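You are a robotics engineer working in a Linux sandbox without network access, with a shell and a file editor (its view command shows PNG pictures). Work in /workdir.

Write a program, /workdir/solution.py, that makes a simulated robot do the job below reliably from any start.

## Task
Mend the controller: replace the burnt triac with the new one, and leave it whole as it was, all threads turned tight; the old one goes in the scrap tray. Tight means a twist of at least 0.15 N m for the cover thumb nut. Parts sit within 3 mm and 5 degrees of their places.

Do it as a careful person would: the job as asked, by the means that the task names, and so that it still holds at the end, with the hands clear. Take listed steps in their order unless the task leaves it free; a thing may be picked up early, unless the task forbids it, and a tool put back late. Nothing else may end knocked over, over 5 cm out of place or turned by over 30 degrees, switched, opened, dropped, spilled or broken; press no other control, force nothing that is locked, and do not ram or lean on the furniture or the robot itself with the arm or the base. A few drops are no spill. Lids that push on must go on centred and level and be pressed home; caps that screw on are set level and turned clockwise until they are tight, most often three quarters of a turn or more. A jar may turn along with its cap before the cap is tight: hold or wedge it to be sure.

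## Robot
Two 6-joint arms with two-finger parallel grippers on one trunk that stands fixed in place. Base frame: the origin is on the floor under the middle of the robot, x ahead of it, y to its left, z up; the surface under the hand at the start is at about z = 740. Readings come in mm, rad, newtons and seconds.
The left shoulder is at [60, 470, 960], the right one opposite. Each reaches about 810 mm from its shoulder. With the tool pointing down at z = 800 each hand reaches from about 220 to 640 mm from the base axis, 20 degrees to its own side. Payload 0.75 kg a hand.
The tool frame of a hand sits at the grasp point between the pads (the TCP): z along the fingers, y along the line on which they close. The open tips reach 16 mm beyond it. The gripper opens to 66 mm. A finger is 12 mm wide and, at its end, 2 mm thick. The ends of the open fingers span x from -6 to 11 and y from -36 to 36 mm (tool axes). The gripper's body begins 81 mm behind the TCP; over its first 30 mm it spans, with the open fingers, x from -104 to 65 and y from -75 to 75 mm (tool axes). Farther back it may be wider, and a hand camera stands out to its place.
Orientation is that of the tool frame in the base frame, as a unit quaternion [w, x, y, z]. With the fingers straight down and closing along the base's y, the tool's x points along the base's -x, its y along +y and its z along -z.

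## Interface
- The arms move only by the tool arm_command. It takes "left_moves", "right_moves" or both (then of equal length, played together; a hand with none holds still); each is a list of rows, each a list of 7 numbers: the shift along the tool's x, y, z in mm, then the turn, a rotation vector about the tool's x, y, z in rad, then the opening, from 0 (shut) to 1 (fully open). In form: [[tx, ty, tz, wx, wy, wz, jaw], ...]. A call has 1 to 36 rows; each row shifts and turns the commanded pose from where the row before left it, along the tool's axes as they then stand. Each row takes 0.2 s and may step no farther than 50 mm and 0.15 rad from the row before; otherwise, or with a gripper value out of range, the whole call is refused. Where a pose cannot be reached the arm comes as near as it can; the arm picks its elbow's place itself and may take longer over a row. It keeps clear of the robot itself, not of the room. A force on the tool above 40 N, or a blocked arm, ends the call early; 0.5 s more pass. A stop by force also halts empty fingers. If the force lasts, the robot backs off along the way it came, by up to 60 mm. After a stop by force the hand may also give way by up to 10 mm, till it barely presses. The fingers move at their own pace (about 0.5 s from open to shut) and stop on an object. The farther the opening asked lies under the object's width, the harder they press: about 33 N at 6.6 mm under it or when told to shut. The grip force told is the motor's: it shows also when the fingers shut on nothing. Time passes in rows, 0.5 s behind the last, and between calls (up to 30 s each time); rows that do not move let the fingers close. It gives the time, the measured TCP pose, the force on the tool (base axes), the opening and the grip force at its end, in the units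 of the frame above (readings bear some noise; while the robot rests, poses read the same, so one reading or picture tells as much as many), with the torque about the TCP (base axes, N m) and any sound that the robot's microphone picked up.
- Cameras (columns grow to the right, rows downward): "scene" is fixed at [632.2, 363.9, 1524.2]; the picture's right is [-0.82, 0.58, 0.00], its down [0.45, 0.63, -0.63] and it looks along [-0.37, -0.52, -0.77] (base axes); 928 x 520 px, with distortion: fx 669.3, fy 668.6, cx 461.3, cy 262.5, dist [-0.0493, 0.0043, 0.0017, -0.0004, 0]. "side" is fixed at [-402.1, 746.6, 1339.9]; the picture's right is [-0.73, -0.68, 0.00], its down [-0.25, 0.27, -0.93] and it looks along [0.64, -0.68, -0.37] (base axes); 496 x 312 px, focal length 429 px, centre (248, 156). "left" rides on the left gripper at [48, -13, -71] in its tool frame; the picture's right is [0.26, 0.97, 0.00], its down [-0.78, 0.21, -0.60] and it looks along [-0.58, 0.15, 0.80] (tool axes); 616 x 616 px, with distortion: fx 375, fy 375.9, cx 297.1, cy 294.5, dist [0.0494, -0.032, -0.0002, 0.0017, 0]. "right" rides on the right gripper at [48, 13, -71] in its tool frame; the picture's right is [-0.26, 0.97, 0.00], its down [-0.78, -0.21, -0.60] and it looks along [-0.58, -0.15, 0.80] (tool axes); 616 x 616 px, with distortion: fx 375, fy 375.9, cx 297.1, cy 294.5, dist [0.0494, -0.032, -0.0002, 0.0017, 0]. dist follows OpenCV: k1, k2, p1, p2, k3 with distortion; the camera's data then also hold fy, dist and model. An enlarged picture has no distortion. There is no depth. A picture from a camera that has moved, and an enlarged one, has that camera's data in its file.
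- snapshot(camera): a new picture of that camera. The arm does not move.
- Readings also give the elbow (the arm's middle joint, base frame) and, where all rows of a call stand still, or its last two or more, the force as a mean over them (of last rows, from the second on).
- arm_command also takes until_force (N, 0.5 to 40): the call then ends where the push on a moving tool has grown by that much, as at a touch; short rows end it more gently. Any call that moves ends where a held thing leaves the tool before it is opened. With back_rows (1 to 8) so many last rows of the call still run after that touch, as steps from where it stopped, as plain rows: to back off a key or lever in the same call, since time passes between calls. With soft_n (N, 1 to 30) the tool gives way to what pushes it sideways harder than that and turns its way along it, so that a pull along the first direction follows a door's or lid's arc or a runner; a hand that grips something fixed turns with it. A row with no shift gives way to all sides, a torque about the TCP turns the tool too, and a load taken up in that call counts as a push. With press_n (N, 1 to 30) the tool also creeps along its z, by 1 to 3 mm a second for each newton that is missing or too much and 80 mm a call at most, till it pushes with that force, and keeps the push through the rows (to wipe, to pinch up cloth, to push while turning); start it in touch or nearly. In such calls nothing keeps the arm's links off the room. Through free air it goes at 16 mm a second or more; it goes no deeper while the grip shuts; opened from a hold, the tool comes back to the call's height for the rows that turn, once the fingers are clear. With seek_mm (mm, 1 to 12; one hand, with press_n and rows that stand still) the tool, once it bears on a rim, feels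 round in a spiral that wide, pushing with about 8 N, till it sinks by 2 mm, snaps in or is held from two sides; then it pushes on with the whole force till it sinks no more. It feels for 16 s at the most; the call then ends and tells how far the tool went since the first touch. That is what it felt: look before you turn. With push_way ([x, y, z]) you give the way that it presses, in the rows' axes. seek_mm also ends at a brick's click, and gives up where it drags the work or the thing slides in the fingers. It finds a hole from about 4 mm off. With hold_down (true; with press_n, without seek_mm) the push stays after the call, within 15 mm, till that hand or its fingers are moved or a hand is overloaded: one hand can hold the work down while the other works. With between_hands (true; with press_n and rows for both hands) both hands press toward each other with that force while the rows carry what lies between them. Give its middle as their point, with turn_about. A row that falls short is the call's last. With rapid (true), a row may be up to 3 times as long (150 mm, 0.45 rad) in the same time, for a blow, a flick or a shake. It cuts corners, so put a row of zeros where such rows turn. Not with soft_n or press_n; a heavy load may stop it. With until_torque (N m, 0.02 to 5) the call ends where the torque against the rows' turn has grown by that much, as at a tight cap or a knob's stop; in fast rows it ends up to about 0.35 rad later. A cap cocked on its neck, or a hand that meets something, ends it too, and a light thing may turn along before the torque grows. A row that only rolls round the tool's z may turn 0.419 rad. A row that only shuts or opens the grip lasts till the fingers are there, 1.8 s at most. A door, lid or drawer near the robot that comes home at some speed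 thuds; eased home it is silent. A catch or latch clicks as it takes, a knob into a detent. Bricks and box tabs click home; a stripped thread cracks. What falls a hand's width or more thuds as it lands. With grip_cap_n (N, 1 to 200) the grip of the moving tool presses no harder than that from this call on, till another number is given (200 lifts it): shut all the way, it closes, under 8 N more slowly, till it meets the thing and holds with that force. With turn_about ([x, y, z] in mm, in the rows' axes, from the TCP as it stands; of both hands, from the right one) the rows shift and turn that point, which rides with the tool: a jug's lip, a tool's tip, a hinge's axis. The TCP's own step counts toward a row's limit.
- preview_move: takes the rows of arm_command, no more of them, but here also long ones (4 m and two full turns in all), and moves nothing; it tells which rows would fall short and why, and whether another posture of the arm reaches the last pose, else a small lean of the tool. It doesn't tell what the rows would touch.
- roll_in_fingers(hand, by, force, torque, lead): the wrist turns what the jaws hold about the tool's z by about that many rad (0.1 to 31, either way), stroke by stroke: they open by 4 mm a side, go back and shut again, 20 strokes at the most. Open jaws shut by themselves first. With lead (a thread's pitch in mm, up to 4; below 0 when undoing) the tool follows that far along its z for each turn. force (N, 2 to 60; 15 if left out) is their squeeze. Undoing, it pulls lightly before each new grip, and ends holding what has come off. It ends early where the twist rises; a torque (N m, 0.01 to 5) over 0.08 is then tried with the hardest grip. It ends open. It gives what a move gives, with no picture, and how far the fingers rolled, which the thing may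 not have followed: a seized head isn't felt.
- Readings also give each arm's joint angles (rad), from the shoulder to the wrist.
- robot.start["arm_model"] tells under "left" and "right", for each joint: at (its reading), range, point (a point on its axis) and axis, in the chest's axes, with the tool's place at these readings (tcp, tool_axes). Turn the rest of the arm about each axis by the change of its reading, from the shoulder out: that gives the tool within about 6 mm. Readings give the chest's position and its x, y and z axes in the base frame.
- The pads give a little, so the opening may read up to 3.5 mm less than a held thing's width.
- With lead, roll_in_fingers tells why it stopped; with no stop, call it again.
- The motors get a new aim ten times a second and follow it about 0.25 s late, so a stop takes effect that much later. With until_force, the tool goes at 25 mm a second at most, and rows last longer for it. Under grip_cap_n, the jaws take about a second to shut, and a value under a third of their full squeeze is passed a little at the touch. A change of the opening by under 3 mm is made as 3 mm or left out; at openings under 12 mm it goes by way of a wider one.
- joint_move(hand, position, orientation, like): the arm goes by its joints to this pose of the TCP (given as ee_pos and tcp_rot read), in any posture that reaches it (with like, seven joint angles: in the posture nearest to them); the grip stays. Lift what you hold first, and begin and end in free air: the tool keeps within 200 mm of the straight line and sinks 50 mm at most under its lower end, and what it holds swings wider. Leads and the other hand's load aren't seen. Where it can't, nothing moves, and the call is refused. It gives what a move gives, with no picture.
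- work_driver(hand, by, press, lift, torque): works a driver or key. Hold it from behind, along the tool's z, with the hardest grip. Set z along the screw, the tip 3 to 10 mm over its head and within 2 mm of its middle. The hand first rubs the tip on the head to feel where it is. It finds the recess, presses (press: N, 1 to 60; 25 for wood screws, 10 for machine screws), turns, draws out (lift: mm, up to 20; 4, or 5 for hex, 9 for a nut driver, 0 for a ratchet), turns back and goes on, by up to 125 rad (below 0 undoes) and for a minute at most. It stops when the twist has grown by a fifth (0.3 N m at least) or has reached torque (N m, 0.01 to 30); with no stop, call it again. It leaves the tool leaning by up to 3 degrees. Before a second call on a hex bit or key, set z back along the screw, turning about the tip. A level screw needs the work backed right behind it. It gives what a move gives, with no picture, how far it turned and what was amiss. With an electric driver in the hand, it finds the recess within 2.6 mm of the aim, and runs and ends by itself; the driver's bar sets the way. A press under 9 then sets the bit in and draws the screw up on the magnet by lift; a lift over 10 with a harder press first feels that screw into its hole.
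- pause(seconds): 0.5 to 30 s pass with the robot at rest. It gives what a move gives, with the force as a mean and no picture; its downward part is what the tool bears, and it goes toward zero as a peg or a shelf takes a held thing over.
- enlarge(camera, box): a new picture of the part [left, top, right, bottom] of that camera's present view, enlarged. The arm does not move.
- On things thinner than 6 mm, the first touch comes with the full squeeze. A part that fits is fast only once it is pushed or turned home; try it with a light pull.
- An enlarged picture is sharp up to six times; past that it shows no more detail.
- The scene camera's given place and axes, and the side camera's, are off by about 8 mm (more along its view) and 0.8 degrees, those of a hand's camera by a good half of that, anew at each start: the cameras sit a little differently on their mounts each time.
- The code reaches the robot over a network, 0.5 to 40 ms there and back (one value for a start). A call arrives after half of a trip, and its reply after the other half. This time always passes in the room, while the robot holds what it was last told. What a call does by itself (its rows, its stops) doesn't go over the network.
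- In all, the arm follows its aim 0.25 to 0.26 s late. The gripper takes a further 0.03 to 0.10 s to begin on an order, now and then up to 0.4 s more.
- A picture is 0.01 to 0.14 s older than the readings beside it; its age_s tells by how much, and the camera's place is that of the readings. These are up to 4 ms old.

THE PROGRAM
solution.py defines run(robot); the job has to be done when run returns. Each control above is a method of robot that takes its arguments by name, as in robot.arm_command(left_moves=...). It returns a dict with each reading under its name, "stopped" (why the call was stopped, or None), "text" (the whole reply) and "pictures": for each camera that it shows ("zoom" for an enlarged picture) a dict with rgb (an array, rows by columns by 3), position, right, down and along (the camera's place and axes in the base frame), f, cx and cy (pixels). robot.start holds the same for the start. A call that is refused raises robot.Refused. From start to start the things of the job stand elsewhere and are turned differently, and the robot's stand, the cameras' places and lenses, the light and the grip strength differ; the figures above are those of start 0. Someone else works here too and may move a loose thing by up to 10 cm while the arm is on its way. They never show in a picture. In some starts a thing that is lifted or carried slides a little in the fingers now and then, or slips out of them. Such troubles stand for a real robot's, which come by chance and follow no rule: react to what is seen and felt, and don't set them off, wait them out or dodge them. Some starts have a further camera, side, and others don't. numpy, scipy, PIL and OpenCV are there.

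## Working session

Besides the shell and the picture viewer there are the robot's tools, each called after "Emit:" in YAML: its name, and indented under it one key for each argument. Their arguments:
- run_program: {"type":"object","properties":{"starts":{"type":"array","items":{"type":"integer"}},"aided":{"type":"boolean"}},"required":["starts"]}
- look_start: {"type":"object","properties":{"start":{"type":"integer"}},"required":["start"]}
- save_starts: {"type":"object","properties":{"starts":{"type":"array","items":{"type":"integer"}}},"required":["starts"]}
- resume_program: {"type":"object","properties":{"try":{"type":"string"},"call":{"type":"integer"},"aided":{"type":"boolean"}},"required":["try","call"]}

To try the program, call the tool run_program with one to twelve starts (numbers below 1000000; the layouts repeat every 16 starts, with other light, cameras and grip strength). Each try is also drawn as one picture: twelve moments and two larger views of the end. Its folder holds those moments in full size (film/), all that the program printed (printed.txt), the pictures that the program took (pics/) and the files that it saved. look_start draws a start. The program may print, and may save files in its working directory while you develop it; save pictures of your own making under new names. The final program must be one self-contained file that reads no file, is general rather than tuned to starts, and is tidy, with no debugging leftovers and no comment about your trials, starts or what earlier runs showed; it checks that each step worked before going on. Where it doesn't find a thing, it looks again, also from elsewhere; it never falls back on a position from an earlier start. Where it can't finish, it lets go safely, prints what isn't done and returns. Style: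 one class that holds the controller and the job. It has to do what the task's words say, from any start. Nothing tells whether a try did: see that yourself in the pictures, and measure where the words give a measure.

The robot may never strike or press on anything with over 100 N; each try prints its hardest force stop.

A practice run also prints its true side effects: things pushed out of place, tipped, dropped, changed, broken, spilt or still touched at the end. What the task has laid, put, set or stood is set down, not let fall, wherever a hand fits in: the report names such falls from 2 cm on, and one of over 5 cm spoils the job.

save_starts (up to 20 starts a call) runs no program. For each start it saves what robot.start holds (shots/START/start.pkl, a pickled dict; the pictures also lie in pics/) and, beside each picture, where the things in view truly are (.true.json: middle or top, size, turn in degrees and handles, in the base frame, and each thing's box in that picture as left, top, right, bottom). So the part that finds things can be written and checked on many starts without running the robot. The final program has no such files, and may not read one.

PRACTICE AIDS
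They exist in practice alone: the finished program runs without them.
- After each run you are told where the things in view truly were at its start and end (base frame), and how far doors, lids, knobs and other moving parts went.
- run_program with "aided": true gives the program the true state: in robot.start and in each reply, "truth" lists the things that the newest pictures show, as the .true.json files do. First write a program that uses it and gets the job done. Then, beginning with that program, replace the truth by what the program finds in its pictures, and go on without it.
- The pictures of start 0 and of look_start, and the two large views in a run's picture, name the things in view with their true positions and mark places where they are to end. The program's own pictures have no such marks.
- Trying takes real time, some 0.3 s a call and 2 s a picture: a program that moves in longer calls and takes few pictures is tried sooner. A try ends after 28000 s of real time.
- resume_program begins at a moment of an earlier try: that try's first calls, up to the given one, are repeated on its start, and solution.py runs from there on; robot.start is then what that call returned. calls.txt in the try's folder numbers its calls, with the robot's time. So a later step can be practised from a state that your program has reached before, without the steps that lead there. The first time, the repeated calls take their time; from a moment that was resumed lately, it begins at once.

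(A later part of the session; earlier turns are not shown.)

Emit:
resume_program:
  try: "041_start121"
  call: 164
  aided: true

```text
start 121: the program ran to its end; ended at 226 s after 56 calls; force stops 0; side effects: mend nut0 is still touched; picture: runs/042_start121/film.png
truly, at the start (base frame, mm): cream cover middle [444.0, -97.0, 790.0], turned -90.0 degrees; triac middle [309.0, 38.0, 759.0], turned -66.0 degrees; cover thumb nut middle [444.0, -31.0, 801.0], turned -90.0 degrees; cover thumb nut middle [444.0, -163.0, 801.0], turned -90.0 degrees; black controller knob middle [444.0, -123.0, 807.0], turned -90.0 degrees; scrap tray top [394.0, 75.0, 755.0], turned -13.0 degrees; controller housing middle [444.0, -97.0, 781.0], turned -90.0 degrees; green project board middle [399.0, -97.0, 751.0], turned -90.0 degrees; scrap tray middle [394.0, 75.0, 760.0], turned -13.0 degrees; controller leaflet middle [727.0, -96.0, 873.0], turned -91.0 degrees
truly, at the end (base frame, mm): cream cover middle [398.0, -103.0, 790.0], turned -91.0 degrees; triac middle [309.0, 38.0, 759.0], turned -66.0 degrees; cover thumb nut middle [399.0, -37.0, 802.0], turned 57.0 degrees; cover thumb nut middle [374.0, -296.0, 757.0], turned -80.0 degrees; black controller knob middle [366.0, -226.0, 760.0], turned -90.0 degrees; scrap tray top [394.0, 75.0, 755.0], turned -13.0 degrees; controller housing middle [398.0, -103.0, 781.0], turned -91.0 degrees; green project board middle [399.0, -97.0, 751.0], turned -90.0 degrees; scrap tray middle [394.0, 75.0, 760.0], turned -13.0 degrees; controller leaflet middle [727.0, -96.0, 873.0], turned -91.0 degrees; blue t-shirt middle [603.0, 434.0, 786.0], its own corners (two of the hem, then the upper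 outer ends) [[561.0, 336.0, 742.0], [579.0, 368.0, 741.0], [642.0, 337.0, 770.0], [629.0, 338.0, 744.0]], the middle of its top edge [624.0, 493.0, 819.0], 12% lying open
```

```bash
cd /workdir; cut -c1-200 runs/042_start121/log.txt
```

```text
[166] controller 0.925 0.518 [ 1.01 -0.73  0.05 -0.17 -0.1  -0.69]
[170] sight left nut 0.869 1.000 [-0.31  0.51  0.66  0.05 -0.02 -0.  ]
[175] start r p [397.42 -35.3  816.36] rot [  -0.44    0.31 -110.29] F [-2.2 -0.3  0.2] M [0.09 0.01 0.04] w 22.300 32.700  
[176] [(' nut', [399, -38, 802], -91), ('sing', [398, -104, 781], -91)] [396.87 -35.24 801.37] [398.54 -31.92 800.35]
[177] 2.73 r p [397.01 -34.9  816.36] rot [  -0.41    0.32 -104.1 ] F [-0.8  0.2  0.7] M [-0.06 -0.05 -0.2 ] w 22.300 32.600  
[178]        [(' nut', [398, -38, 801], -87), ('sing', [397, -104, 781], -91)]
[179] 2.61 r p [396.61 -34.9  816.17] rot [ -0.38   0.33 -97.11] F [-1.5 -0.3  0.4] M [-0.06 -0.08 -0.13] w 22.300 33.100  
[180]        [(' nut', [398, -38, 801], -80), ('sing', [397, -104, 781], -91)]
[181] 2.49 r p [396.51 -34.9  816.17] rot [ -0.41   0.34 -90.23] F [-1.5 -0.3 -0.7] M [-0.05 -0.09 -0.13] w 22.300 32.800  
[182]        [(' nut', [398, -38, 801], -73), ('sing', [397, -104, 781], -91)]
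[183] 2.37 r p [396.41 -34.9  816.27] rot [ -0.38   0.35 -83.42] F [-2.2 -3.1 -0.2] M [ 0.01 -0.12 -0.05] w 22.300 33.000  
[184]        [(' nut', [398, -38, 802], -67), ('sing', [397, -104, 781], -91)]
[185] 2.25 r p [396.21 -34.9  816.27] rot [ -0.47   0.36 -76.31] F [-3.1 -2.   0. ] M [-0.02 -0.09 -0.07] w 22.300 33.000  
[186]        [(' nut', [398, -38, 802], -60), ('sing', [397, -104, 781], -91)]
[187] 2.13 r p [396.22 -35.   816.27] rot [ -0.44   0.38 -69.72] F [-3.7 -1.6  0.4] M [-0.01 -0.09 -0.08] w 22.300 33.400  
[188]        [(' nut', [398, -38, 802], -53), ('sing', [397, -104, 781], -91)]
[189] 2.01 r p [396.12 -35.09 816.37] rot [ -0.51   0.53 -62.65] F [-2.4 -1.8  0.3] M [ 0.   -0.08 -0.08] w 22.300 33.700  
[190]        [(' nut', [398, -38, 802], -46), ('sing', [397, -104, 781], -91)]
[191] 1.89 r p [396.11 -35.09 816.27] rot [ -0.47   0.55 -55.95] F [-2.7 -2.5 -0.3] M [ 0.07 -0.1  -0.04] w 22.300 32.600  
[192]        [(' nut', [398, -38, 802], -39), ('sing', [398, -104, 781], -91)]
[193] 1.77 r p [396.01 -35.19 816.28] rot [ -0.54   0.6  -48.96] F [-3.6 -1.8 -1. ] M [ 0.08 -0.1  -0.08] w 22.300 33.200  
[194]        [(' nut', [398, -38, 802], -32), ('sing', [398, -104, 781], -91)]
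[195] 1.65 r p [396.01 -35.29 816.38] rot [ -0.56   0.64 -42.14] F [-2.7 -2.7  0.6] M [ 0.08 -0.11 -0.05] w 22.300 33.200  
[196]        [(' nut', [399, -38, 802], -26), ('sing', [398, -104, 781], -91)]
[197] 1.52 r p [395.91 -35.39 816.28] rot [ -0.51   0.67 -34.98] F [-2.4 -2.4  0.1] M [ 0.15 -0.14 -0.08] w 22.300 32.500  
[198]        [(' nut', [398, -38, 802], -18), ('sing', [398, -104, 781], -91)]
[199] 1.41 r p [395.81 -35.49 816.18] rot [ -0.46   0.69 -28.27] F [-1.5 -0.3  3. ] M [-0.06 -0.03 -0.06] w 22.300 32.600  
[200]        [(' nut', [398, -38, 802], -12), ('sing', [397, -104, 781], -91)]
[201] 1.29 r p [395.61 -35.59 816.18] rot [ -0.36   0.68 -21.69] F [-1.4  0.1  3.7] M [-0.15 -0.01 -0.07] w 22.300 32.400  
[202]        [(' nut', [398, -38, 802], -5), ('sing', [397, -104, 781], -91)]
[203] 1.16 r p [395.51 -35.59 816.38] rot [ -0.31   0.7  -14.35] F [-2.6 -3.7  3.3] M [-0.11  0.03 -0.1 ] w 22.300 33.000  
[204]        [(' nut', [398, -37, 802], 2), ('sing', [397, -103, 781], -91)]
[205] 1.04 r p [395.51 -35.79 816.38] rot [-0.31  0.75 -7.36] F [-3.  -3.2  3.5] M [-0.23 -0.02 -0.06] w 22.300 33.500  
[206]        [(' nut', [398, -37, 802], 9), ('sing', [397, -103, 781], -91)]
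[207] 0.93 r p [395.61 -35.89 816.38] rot [-0.26  0.76 -0.94] F [-3.2 -2.8  3.4] M [-0.16  0.03 -0.08] w 22.300 32.900  
[208]        [(' nut', [398, -37, 802], 15), ('sing', [397, -103, 781], -91)]
[209] 0.81 r p [395.61 -35.99 816.38] rot [-0.28  0.7   6.08] F [-3.3 -2.   3.6] M [-0.16  0.05 -0.11] w 22.300 33.000  
[210]        [(' nut', [398, -37, 802], 22), ('sing', [398, -103, 781], -91)]
[211] 0.69 r p [395.71 -36.09 816.38] rot [-0.27  0.75 12.78] F [-1.5 -2.6  3.1] M [-0.18  0.04 -0.11] w 22.300 32.800  
[212]        [(' nut', [399, -37, 802], 29), ('sing', [398, -103, 781], -91)]
[213] 0.57 r p [396.01 -36.19 816.27] rot [-0.22  0.77 19.89] F [-2.8 -2.8  2.9] M [-0.18  0.05 -0.1 ] w 22.300 33.000  
[214]        [(' nut', [399, -37, 802], 36), ('sing', [398, -103, 781], -91)]
[215] 0.44 r p [396.12 -36.39 816.37] rot [-0.17  0.79 26.99] F [-2.6 -3.2  1.4] M [-0.23 -0.07 -0.05] w 22.300 33.400  
[216]        [(' nut', [399, -37, 802], 43), ('sing', [398, -103, 781], -91)]
[217] 0.33 r p [396.22 -36.49 816.37] rot [-0.12  0.8  33.58] F [-2.8 -2.   0.4] M [-0.15  0.01 -0.09] w 22.300 33.300  
[218]        [(' nut', [399, -37, 802], 50), ('sing', [398, -103, 781], -91)]
[219] 0.21 r p [396.32 -36.59 816.37] rot [-0.06  0.81 40.57] F [-1.5 -1.9  0.9] M [-0.22 -0.02 -0.08] w 22.300 33.000  
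[220]        [(' nut', [399, -37, 802], 57), ('sing', [398, -103, 781], -91)]
```

```bash
cd /workdir && ls && wc -l src/*.py && cat src/steps.py
```

```text
a1.py
a10.py
a11.py
a12.py
a13.py
a14.py
a15.py
a16.py
a17.py
a18.py
a19.py
a2.py
a20.py
a21.py
a22.py
a23.py
a24.py
a25.py
a26.py
a27.py
a28.py
a29.py
a3.py
a30.py
a31.py
a32.py
a33.py
a34.py
a35.py
a36.py
a37.py
a4.py
a5.py
a6.py
a7.py
a8.py
a9.py
ba.py
build.py
dev.py
e1.py
e10.py
e11.py
e12.py
e13.py
e14.py
e15.py
e16.py
e17.py
e18.py
e19.py
e2.py
e20.py
e21.py
e22.py
e23.py
e24.py
e25.py
e26.py
e27.py
e28.py
e29.py
e3.py
e30.py
e31.py
e32.py
e33.py
e34.py
e4.py
e5.py
e6.py
e7.py
e8.py
e9.py
ed.py
final.py
full.py
kin.py
lib0.py
mont.py
pf.py
pics
pv.py
runs
shots
solution.py
src
src_old1
src_old2
src_old3
src_old4
src_old5
start0
t1.py
t2.py
t3.py
t4.py
view
vis0.py
vis1.py
   194 src/arm.py
    68 src/devtail.py
    65 src/geo.py
    10 src/head.py
   398 src/job.py
   333 src/shapes.py
   525 src/steps.py
   224 src/view.py
   268 src/work.py
  2085 total

    # ------------------------------------------------------------ handling parts

    def park(self, arm):
        """Set the held part down in a place on the mat that is seen to be free."""
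        thing = arm.held
        if thing is self.cover:
            return self.put_down(arm, self.mat @ pose(COVER_REST))
        now = self.tool(arm) @ arm.hold
        R = resting(now)[:3, :3] if thing.turns or now[2, 2] < 0.7 else np.eye(3)
        height = half_height(thing, pose(0 * UP, R))
        rows = range(-250, -100, 10) if arm is self.right else range(110, 260, 10)
        spots = [apply(self.mat, [x, y, 0]) for x in range(-75, -15, 10) for y in rows]
        spots.sort(key=lambda p: 0.02 * np.linalg.norm(p - now[:3, 3]) - min(self.room([p + height * UP]), 45))
        for _ in range(3):
            spot = spots[0]
            goal = pose(spot + height * UP, R)
            if self.seems_free(arm, goal):
                break
            spots = [p for p in spots if np.linalg.norm(p - spot) > 55] or spots
        self.put_down(arm, goal)

    def seems_free(self, arm, goal):
        """Carry the held part to just short of a place, and see whether there is only mat round it."""
        back = unit((goal @ inverse(arm.hold))[:3, 0] * [-1, -1, 0])
        self.carry(arm, pose(25 * back) @ goal, 30)
        view = self.look(arm)
        ground = np.vstack([circle([*goal[:2, 3], self.level], radius, ANY)[:, :3] for radius in (8, 16, 24)])
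        uv = pixels(view, ground)
        u, v = np.round(uv[in_sight(view, uv)]).astype(int).T
        log('free?', len(u), (~colours(view)[3][v, u]).sum())
        return (~colours(view)[3][v, u]).sum() < 6

    def lay_aside(self, thing):
        if self.right.held is thing:
            self.park(self.right)

    def hover_over(self, arm, thing, grasp, height, opening):
        """Hover over a part of the controller, and measure where the controller is."""
        self.travel(arm, raised(self.box @ thing.seat @ grasp, height), opening)
        self.see_controller(arm, thing.seat[:3, 3])

    def pull(self, arm, thing, grasp, depth):
        """Pull a part out of its push fit, with a few newtons more at a time."""
        self.close_on(arm, self.box @ thing.seat @ grasp, width_in(thing, grasp), 18)
        start, risen, self.heard = self.tool(arm), 0.0, ''
        for force in range(0, 37, 3):
            self.bear(arm, raised(start, risen + 1), force * UP)
            risen = self.tool(arm)[2, 3] - start[2, 3]
            if 'pop' in self.heard or risen > 6:
                break
        else:
            raise RuntimeError('the %s does not come off' % thing.name)
        log('pulled', force, risen, arm.force, arm.opening)
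        arm.held, arm.hold, arm.width, thing.fitted = thing, inverse(grasp), width_in(thing, grasp) - 1.5, False
        self.move(arm, raised(start, depth), step=7, free=False)

    def misfit(self, arm):
        """Shift and turn from its seat to where the held part is."""
        return pose_gap(self.box @ arm.held.seat, self.tool(arm) @ arm.hold)

    def seated(self, arm, height=0.0):
        """The tool's pose when the held part is at a height over its seat."""
        return raised(self.box @ arm.held.seat, height) @ inverse(arm.hold)

    def line_up(self, arm, high, low):
        """Bring the held part close over its seat, measuring part and controller on the way."""
        seat = arm.held.seat
        self.carry(arm, self.box @ seat, high)
        self.confirm_hold(arm)
        self.see_controller(arm, seat[:3, 3])
        self.move(arm, self.seated(arm, low + 2), step=8)
        self.confirm_hold(arm)
        self.see_controller(arm, seat[:3, 3])
        self.settle(arm, self.seated(arm, low), arm.hold[:3, 3], 0.5, 3)
        log('lined up', self.misfit(arm) * [1, 1, 1, 57, 57, 57], arm.hold[:3, 3])

    def press_home(self, arm, touch, inside):
        """Lower the held part into its push fit, and push harder and harder until it snaps in.
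        touch, inside: heights over the seat at which it should be guided, and at which it surely is."""
        thing, self.heard = arm.held, ''
        self.bear(arm, self.seated(arm, touch), -2 * UP, 5)
        log('touch', self.misfit(arm) * [1, 1, 1, 57, 57, 57])
        for feel in (self.misfit(arm)[2] > inside, True):
            if feel:
                self.feel_in(arm)
                log('felt', self.misfit(arm) * [1, 1, 1, 57, 57, 57])
            if self.misfit(arm)[2] > 8:
                break
            for force in (6, 12, 16, 20, 24, 27, 30, 33, 36):
                if 'snap' in self.heard or self.bear(arm, self.seated(arm, self.misfit(arm)[2] - 1), -force * UP):
                    break
            log('pushed', force, self.misfit(arm)[:3], arm.force)
            if 'snap' in self.heard:
                thing.fitted = True
                return self.let_go(arm, 32)
            self.relax(arm)
        raise RuntimeError('the %s does not snap in' % thing.name)

    # ------------------------------------------------------------ the housing

    def hold_housing(self, y, lean):
        """Grip the housing's walls with the right hand."""
        grasp = tips_at([0, y, 22], -np.pi / 2, lean)
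        self.travel(self.right, raised(self.box @ grasp, 55), FULL_OPENING)
        self.see_controller(self.right, [0, y, 22])
        self.close_on(self.right, self.box @ grasp, 2 * COVER_HALF[0], 28)

    def release_housing(self):
        self.relax(self.right)
        self.grip(self.right, FULL_OPENING)
        self.rise(self.right, 55)

    def work_place(self):
        """The nearest free place on the mat at which the right hand reaches the nuts well, and the left the socket."""
        body = box_points(np.array([29, 85, 5]), 10) + 8 * UP
        shifts = [[x, y, 0] for x in range(0, -151, -5) for y in range(-60, 61, 5)]
        for shift in sorted(shifts, key=np.linalg.norm):
            box = pose(shift) @ self.home
            points = apply(box, body)
            if (spare_reach(self.right, box @ self.nuts[1].seat @ NUT_GRASP) > 40
                    and spare_reach(self.left, box @ self.new.seat @ TRIAC_GRASP) > 55
                    and self.room(points, ['housing']) > 6
                    and box_distance(points + 8 * UP, self.mat @ pose(COVER_REST), self.cover.half) > 6
                    and (np.abs(apply(inverse(self.mat), points)[:, :2]) < MAT_HALF).all()):
                return box
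        raise RuntimeError('there is no room to bring the controller within reach')

    def slide(self, goal, slack):
        """Carry the controller just over the mat, round the strips' near side, unless it is near enough its goal."""
        arm = self.right
        if stud_shift(self.box, goal) < slack:
            return
        self.hold_housing(0, 0.25)
        hold = inverse(self.box) @ self.tool(arm)
        near, far = sorted([self.box[:2, 3], goal[:2, 3]], key=lambda p: p[0])
        stops = [flat([*p, self.box[2, 3]], yaw_of(goal)) @ hold
                 for p in (self.box[:2, 3], (near[0], far[1]), goal[:2, 3])]
        try:
            self.move(arm, *[raised(T, 10) for T in stops], step=6, free=False)
            log('carried', pose_gap(stops[-1], self.tool(arm)) * [1, 1, 1, 57, 57, 57])
            self.bear(arm, raised(stops[-1], -1.5), -2 * UP, 5)
        finally:
            box = self.tool(arm) @ inverse(hold)
            self.box = flat([*box[:2, 3], self.box[2, 3]], yaw_of(box))
        self.release_housing()
        self.see_controller(arm, [0, 0, 22])
        log('slid', pose_gap(goal, self.box) * [1, 1, 1, 57, 57, 57], self.box[:3, 3])
        if stud_shift(self.box, goal) > slack:
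            raise RuntimeError('the controller has not come along')

    def look_over(self):
        """Measure the controller from over its middle."""
        self.travel(self.right, self.box @ tips_at([0, -25, 80], np.pi / 2), FULL_OPENING)
        self.see_controller(self.right, COVER_TOP * UP)

    def bring_near(self):
        """Bring the controller within reach, or back there if the work has made it wander."""
        if self.place is None:
            self.place = self.work_place()
        else:
            self.look_over()
        self.slide(self.place, 22)

    # ------------------------------------------------------------ the nuts

    def nut_pose(self, nut):
        """Pose of a nut on its stud."""
        return raised(self.box @ nut.seat, NUT_PITCH * min(nut.turned, NUT_TRAVEL) / (2 * np.pi))

    def reach_nut(self, nut):
        self.hover_over(self.right, nut, NUT_GRASP, 34, 36)
        self.move(self.right, self.nut_pose(nut) @ NUT_GRASP, step=10)

    def regrip_nut(self, nut, roll, x=1.0):
        """Let go of a nut on its stud, turn the wrist to an angle, see where the nut now is, and take it again."""
        arm = self.right
        self.grip(arm, 36)
        self.roll(arm, arm.spin * (roll - arm.q[5]))
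        nut.pose = self.nut_pose(nut)
        self.find_again(arm, nut)
        self.box = pose((nut.pose - self.nut_pose(nut))[:3, 3] * [1, 1, 0]) @ self.box
        yaw = yaw_of(self.tool(arm) @ pose(0 * UP, DOWN))
        self.settle(arm, tips_at(apply(self.nut_pose(nut), -2.5 * UP), yaw, 0, x), TIP * UP, 0.7, 3)
        self.relax(arm)
        self.grip(arm, 0)
        self.feel_nut(nut)

    def feel_nut(self, nut):
        if not 20.5 < self.right.opening < 25.5:
            nut.pose, nut.missing = self.nut_pose(nut), True
            raise RuntimeError('the %s is not between the fingers' % nut.name)

    def stroke(self, nut, by, step=0.4, **options):
        """Turn a nut, clockwise above 0. Gives why the turn was stopped, or None."""
        arm = self.right
        before = arm.q[5]
        stopped = self.roll(arm, by, step, **options)
        nut.turned = max(nut.turned - arm.spin * (arm.q[5] - before), 0)
        log('stroke', arm.q[5] - before, nut.turned, arm.moment, arm.opening)
        self.feel_nut(nut)
        return stopped

    def comes_off(self, nut):
        """Move the gripped nut up and aside, and see whether the cover stays behind. If it does, the nut is
        in hand. If it comes along, whole or by this end, the nut is on its thread, and is set back."""
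        arm = self.right
        before = self.look(arm)
        body = apply(inverse(before.pose) @ self.nut_pose(nut), corners(nut.half + 2))
        before.hidden = cv2.dilate(before.hidden + hull_mask(before, body), np.ones((13, 13)))
        patch = box_points(np.array([36, 22, 0]), 1)[::2] - nut.half[2] * UP
        points = apply(self.box @ nut.seat, patch)
        lever = 1 + patch[:, 1:2] * np.sign(nut.seat[1, 3]) / (STUDS[1] + COVER_HALF[1])
        self.bear(arm, raised(before.tool, 7), rows=4)
        for shift in ([-4, 2, -8], [-7, 4, -12]):
            self.bear(arm, before.tool @ pose(shift))
            self.feel_nut(nut)
            after = self.look(arm)
            after.hidden = before.hidden
            carried = apply(after.tool @ inverse(before.tool), points) - points
            stayed = likeness(before, after, points, [points])
            came = likeness(before, after, points, [points + carried, points + carried * lever])
            log('comes off', stayed, came, (after.tool - before.tool)[:3, 3])
            if stayed > max(came + 0.25, 0.55):
                arm.held, arm.hold, arm.width, nut.fitted = nut, inverse(NUT_GRASP), arm.opening, False
                self.rise(arm, 12)
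                return True
            if came > stayed + 0.25:
                break
        self.bear(arm, raised(before.tool, 6))
        self.bear(arm, before.tool, rows=4)
        return False

    def unscrew(self, nut):
        if nut.fitted:
            self.bring_near()
            self.reach_nut(nut)
            self.regrip_nut(nut, STROKE / 2)
            for number in range(12):
                if nut.turned > NUT_TRAVEL + 2 and self.comes_off(nut):
                    break
                if number:
                    self.regrip_nut(nut, STROKE / 2)
                self.stroke(nut, -STROKE)
            else:
                raise RuntimeError('the %s does not come off' % nut.name)
        self.lay_aside(nut)

    def start_nut(self, nut):
        """Set the held nut on its stud and turn it, until its thread has caught."""
        arm = self.right
        for _ in range(4):
            self.line_up(arm, 30, 11)
            if not -1.5 < arm.hold[0, 3] < 3.5 or abs(arm.hold[0, 2]) > 0.07:
                raise RuntimeError('the %s sits askew in the fingers' % nut.name)
            for _ in range(3):
                self.bear(arm, self.seated(arm, 4), -4 * UP, 4)
                log('touch', self.misfit(arm) * [1, 1, 1, 57, 57, 57])
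                if np.hypot(*self.misfit(arm)[:2]) < 0.9:
                    break
            arm.held, nut.fitted, nut.turned = None, True, NUT_TRAVEL
            self.stroke(nut, STROKE / 2 - arm.spin * arm.q[5])
            if not self.comes_off(nut):
                return
        raise RuntimeError('the thread of the %s does not catch' % nut.name)

    def tighten(self, nut, roll):
        """Turn a seated nut on in small steps from a wrist angle, with the pads' middles, until the twist is ample
        or the fingers have ridden over one of its facets. Gives the greatest twist, beyond the wrist's friction."""
        arm = self.right
        self.grip(arm, 36)
        self.sync(arm)
        self.roll(arm, roll - 0.3 - arm.q[5])
        idle = []
        for _ in range(6):
            self.roll(arm, 0.05)
            idle.append(-arm.moment @ arm.read[:3, 2])
        self.regrip_nut(nut, arm.q[5], TIPS[0])
        self.bear(arm, self.tool(arm), -8 * UP)
        twists = [0.0]
        for _ in range(36):
            self.roll(arm, 0.04)
            twists.append(-arm.moment @ arm.read[:3, 2] - np.mean(idle[1:]))
            means = np.convolve(twists, [0.5, 0.5], 'valid')
            if means[-1] > TARGET_TWIST or (means[:-16] > 0.12).any():
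                break
        log('tighten', np.mean(idle[1:]), np.array(twists))
        self.relax(arm)
        self.grip(arm, 36)
        return means.max()

    def screw_on(self, nut):
        self.bring_near()
        if nut.fitted:
            self.reach_nut(nut)
            self.regrip_nut(nut, STROKE / 2)
            self.comes_off(nut)
        else:
            self.fetch(self.right, nut, NUT_GRASP)
        if self.right.held:
            self.start_nut(nut)
        wanted = TIGHT + 0.07
        for number in range(12):
            self.regrip_nut(nut, -STROKE / 2)
            if nut.turned > STROKE + 7:
                self.stroke(nut, STROKE)
            elif self.stroke(nut, STROKE, 0.08, until_torque=0.08):
                if self.tighten(nut, 0.2 * (number % 3 - 1)) > wanted:
                    return self.rise(self.right, 30)
                wanted = max(wanted - 0.02, TIGHT + 0.03)
        raise RuntimeError('the %s does not get tight' % nut.name)

    # ------------------------------------------------------------ the steps

    def find_parts(self):
        for thing in (self.tray, self.new):
            if thing.pose is None:
                self.search(self.left, thing, apply(self.mat, [0, 0.6 * MAT_HALF[1], 0]))
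        self.withdraw(self.left)

    def take_knob_off(self):
        right, left = self.right, self.left
        if self.knob.fitted:
            self.withdraw(right)
            press = tips_at([0, 13, COVER_TOP], np.pi / 2, 0.78, -1.3)
            self.travel(left, raised(self.box @ press, 35), 0)
            self.see_controller(left, [0, 13, COVER_TOP])
            self.settle(left, raised(self.box @ press, 7), TIPS, 1.5, 2)
            self.bear(left, self.box @ press, -3 * UP)
            self.bear(left, self.box @ press, -24 * UP, 6)
            self.hover_over(right, self.knob, KNOB_PULL, 30, 48)
            self.pull(right, self.knob, KNOB_PULL, 26)
            self.relax(left)
            self.rise(left, 40)
            self.withdraw(left)
            self.see_controller(right, [0, SHAFT, COVER_TOP])
        self.lay_aside(self.knob)

    def take_cover_off(self):
        arm, cover = self.right, self.cover
        if cover.fitted:
            self.bring_near()
            self.hover_over(arm, cover, COVER_GRASP, 42, FULL_OPENING)
            self.close_on(arm, cover.pose @ COVER_GRASP, 2 * COVER_HALF[0], 15)
            self.note_hold(arm, cover, COVER_GRASP)
            self.lift_straight(arm)
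        self.lay_aside(cover)

    def in_tray(self, thing):
        return (np.abs(apply(inverse(self.tray.pose), thing.pose[:3, 3])) < TRAY_HALF + [-10, -10, 15]).all()

    def scrap_old_triac(self):
        arm, old, tray = self.left, self.old, self.tray
        if old.fitted:
            self.hold_housing(-10, 0.56)
            self.bear(self.right, raised(self.tool(self.right), -1), -20 * UP, 5)
            self.hover_over(arm, old, TRIAC_GRASP, 38, 26)
            self.pull(arm, old, TRIAC_GRASP, 42)
            self.check_hold(arm)
            self.release_housing()
            self.withdraw(self.right)
        elif self.in_tray(old):
            return
        else:
            self.take(arm, old, self.top_grasp(arm, old, old.pose)[1])
        R = resting(self.tool(arm) @ arm.hold)[:3, :3]
        height = self.level + TRAY_FLOOR + half_height(old, pose(0 * UP, R))
        self.travel(arm, within_reach(arm, pose([*tray.pose[:2, 3], height + 60], R) @ inverse(arm.hold), spare=15))
        self.find_again(arm, tray)
        self.put_down(arm, pose([*tray.pose[:2, 3], height], R))
        self.find_again(arm, old)
        self.find_again(arm, tray)
        if not self.in_tray(old):
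            raise RuntimeError('the burnt triac is not in the tray')

    def fit_new_triac(self):
        self.fetch(self.left, self.new, TRIAC_GRASP)
        self.line_up(self.left, 42, 10)
        self.press_home(self.left, 1, 3.4)
        self.withdraw(self.left)

    def put_cover_on(self):
        arm, cover = self.right, self.cover
        self.look_over()
        if cover.fitted:
            return
        self.take(arm, cover, COVER_GRASP)
        self.carry(arm, self.box @ cover.seat @ pose([-55, -120, 0]), 36)
        self.confirm_hold(arm)
        self.see_controller(arm, COVER_TOP * UP, 3.5)
        self.move(arm, self.seated(arm, 36))
        self.move(arm, self.seated(arm, 30), step=3)
        self.confirm_hold(arm)
        self.settle(arm, self.seated(arm, 30), TIPS, 0.5, 4)
        for height in (21, 13, 6, 0, -2):
            self.bear(arm, self.seated(arm, max(height, self.misfit(arm)[2] - 10)), rows=4)
            log('cover down', self.misfit(arm) * [1, 1, 1, 57, 57, 57])
            if self.misfit(arm)[2] > height + 10:
                self.feel_in(arm)
        if self.misfit(arm)[2] > 4.5:
            raise RuntimeError('the cover does not go over the studs')
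        cover.fitted = True
        self.let_go(arm, 40)
        self.see_controller(arm, COVER_TOP * UP)

    def put_knob_on(self):
        self.bring_near()
        self.fetch(self.right, self.knob, KNOB_GRASP)
        self.line_up(self.right, 34, 18)
        self.press_home(self.right, 11, 5)

    def finish(self):
        self.slide(self.home, 14)
        for arm in (self.right, self.left):
            self.withdraw(arm)

    # ------------------------------------------------------------ the job

    def free_hands(self):
        """Get both hands out of the work, set down what they hold well clear of it, and draw them back."""
        self.margin = 30.0
        for arm in (self.left, self.right):
            if self.tool(arm)[2, 3] < self.level + 120:
                self.relax(arm)
                if not arm.held:
                    self.grip(arm, arm.opening + 12)
                self.rise(arm, 45)
            self.sync(arm)
        for arm in (self.left, self.right):
            if not arm.held:
                self.withdraw(arm)
        for arm in (self.left, self.right):
            if arm.held:
                self.park(arm)
                self.withdraw(arm)
        self.margin = 0.0

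    def astray(self, thing):
        """Whether a part is lost, or lies loose where it is in the way."""
        if thing.pose is None or thing.missing or thing.fitted:
            return thing.pose is not None and thing.missing
        if thing is self.cover:
            return stud_shift(thing.pose, self.mat @ pose(COVER_REST)) > 10
        return self.over_controller(thing)

    def retrieve(self, thing):
        """Find a part anew, and lay it aside if it is in the way."""
        arm = self.left if thing in (self.old, self.new, self.tray) else self.right
        thing.fitted = False
        self.search(arm, thing, thing.pose[:3, 3])
        if thing in (self.old, *self.nuts):
            off = np.abs(apply(inverse(self.box @ thing.seat), thing.pose[:3, 3]))
            thing.fitted = (off < ([7, 7, 12] if thing in self.nuts else 4.5)).all()
        if self.astray(thing):
            self.take(arm, thing, self.top_grasp(arm, thing, thing.pose)[1])
            self.park(arm)
        self.withdraw(arm)

    def recover(self, thorough):
        """Free the hands and find what has gone astray; thorough: look over all the loose parts again."""
        self.free_hands()
        if self.home is None:
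            return
        if self.astray(self.cover):
            self.retrieve(self.cover)
        self.find_controller()
        for thing in self.things:
            loose = thing.pose is not None and not thing.fitted and thing in (self.knob, self.new, *self.nuts)
            if self.astray(thing) or (thorough and loose):
                self.retrieve(thing)

    def attempt(self, step):
        """Carry out a step, putting things right and trying again after any trouble. Tells whether it is done."""
        for number in range(6):
            try:
                if number:
                    self.recover(number % 2 == 0)
                step()
                return True
            except self.troubles as trouble:
                print('Trouble: %s.' % str(trouble).rstrip('.'))
        return False

    def stand_back(self):
        """Leave the work: lay down what is in hand, if need be straight below, and draw the hands back."""
        with suppress(*self.troubles):
            return self.free_hands()
        for arm in (self.left, self.right):
            with suppress(*self.troubles):
                if arm.held:
                    self.play(arm, [raised(arm.aim, self.level - self.tool(arm)[2, 3])], until_force=8)
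                arm.held = None
                self.grip(arm, arm.opening + 14)
                self.rise(arm, 60)

    def steps(self):
        first, second = self.nuts
        return [('find the controller', self.survey),
                ('find the new triac and the tray', self.find_parts),
                ('bring the controller within reach', self.bring_near),
                ('pull the knob off', self.take_knob_off),
                ('unscrew the right nut', lambda: self.unscrew(first)),
                ('unscrew the left nut', lambda: self.unscrew(second)),
                ('lift the cover off', self.take_cover_off),
                ('put the burnt triac in the tray', self.scrap_old_triac),
                ('fit the new triac', self.fit_new_triac),
                ('put the cover on', self.put_cover_on),
                ('screw the right nut on', lambda: self.screw_on(first)),
                ('screw the left nut on', lambda: self.screw_on(second)),
                ('push the knob on', self.put_knob_on),
                ('put the controller back', self.finish)]

    def mend(self):
        steps = self.steps()
        while steps and self.attempt(steps[0][1]):
            steps.pop(0)
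        if steps:
            self.stand_back()
            print('Not done: %s.' % '; '.join(name for name, _ in steps))
        else:
            print('The triac is replaced, and the controller is whole again.')


def run(robot):
    Mender(robot).mend()
```

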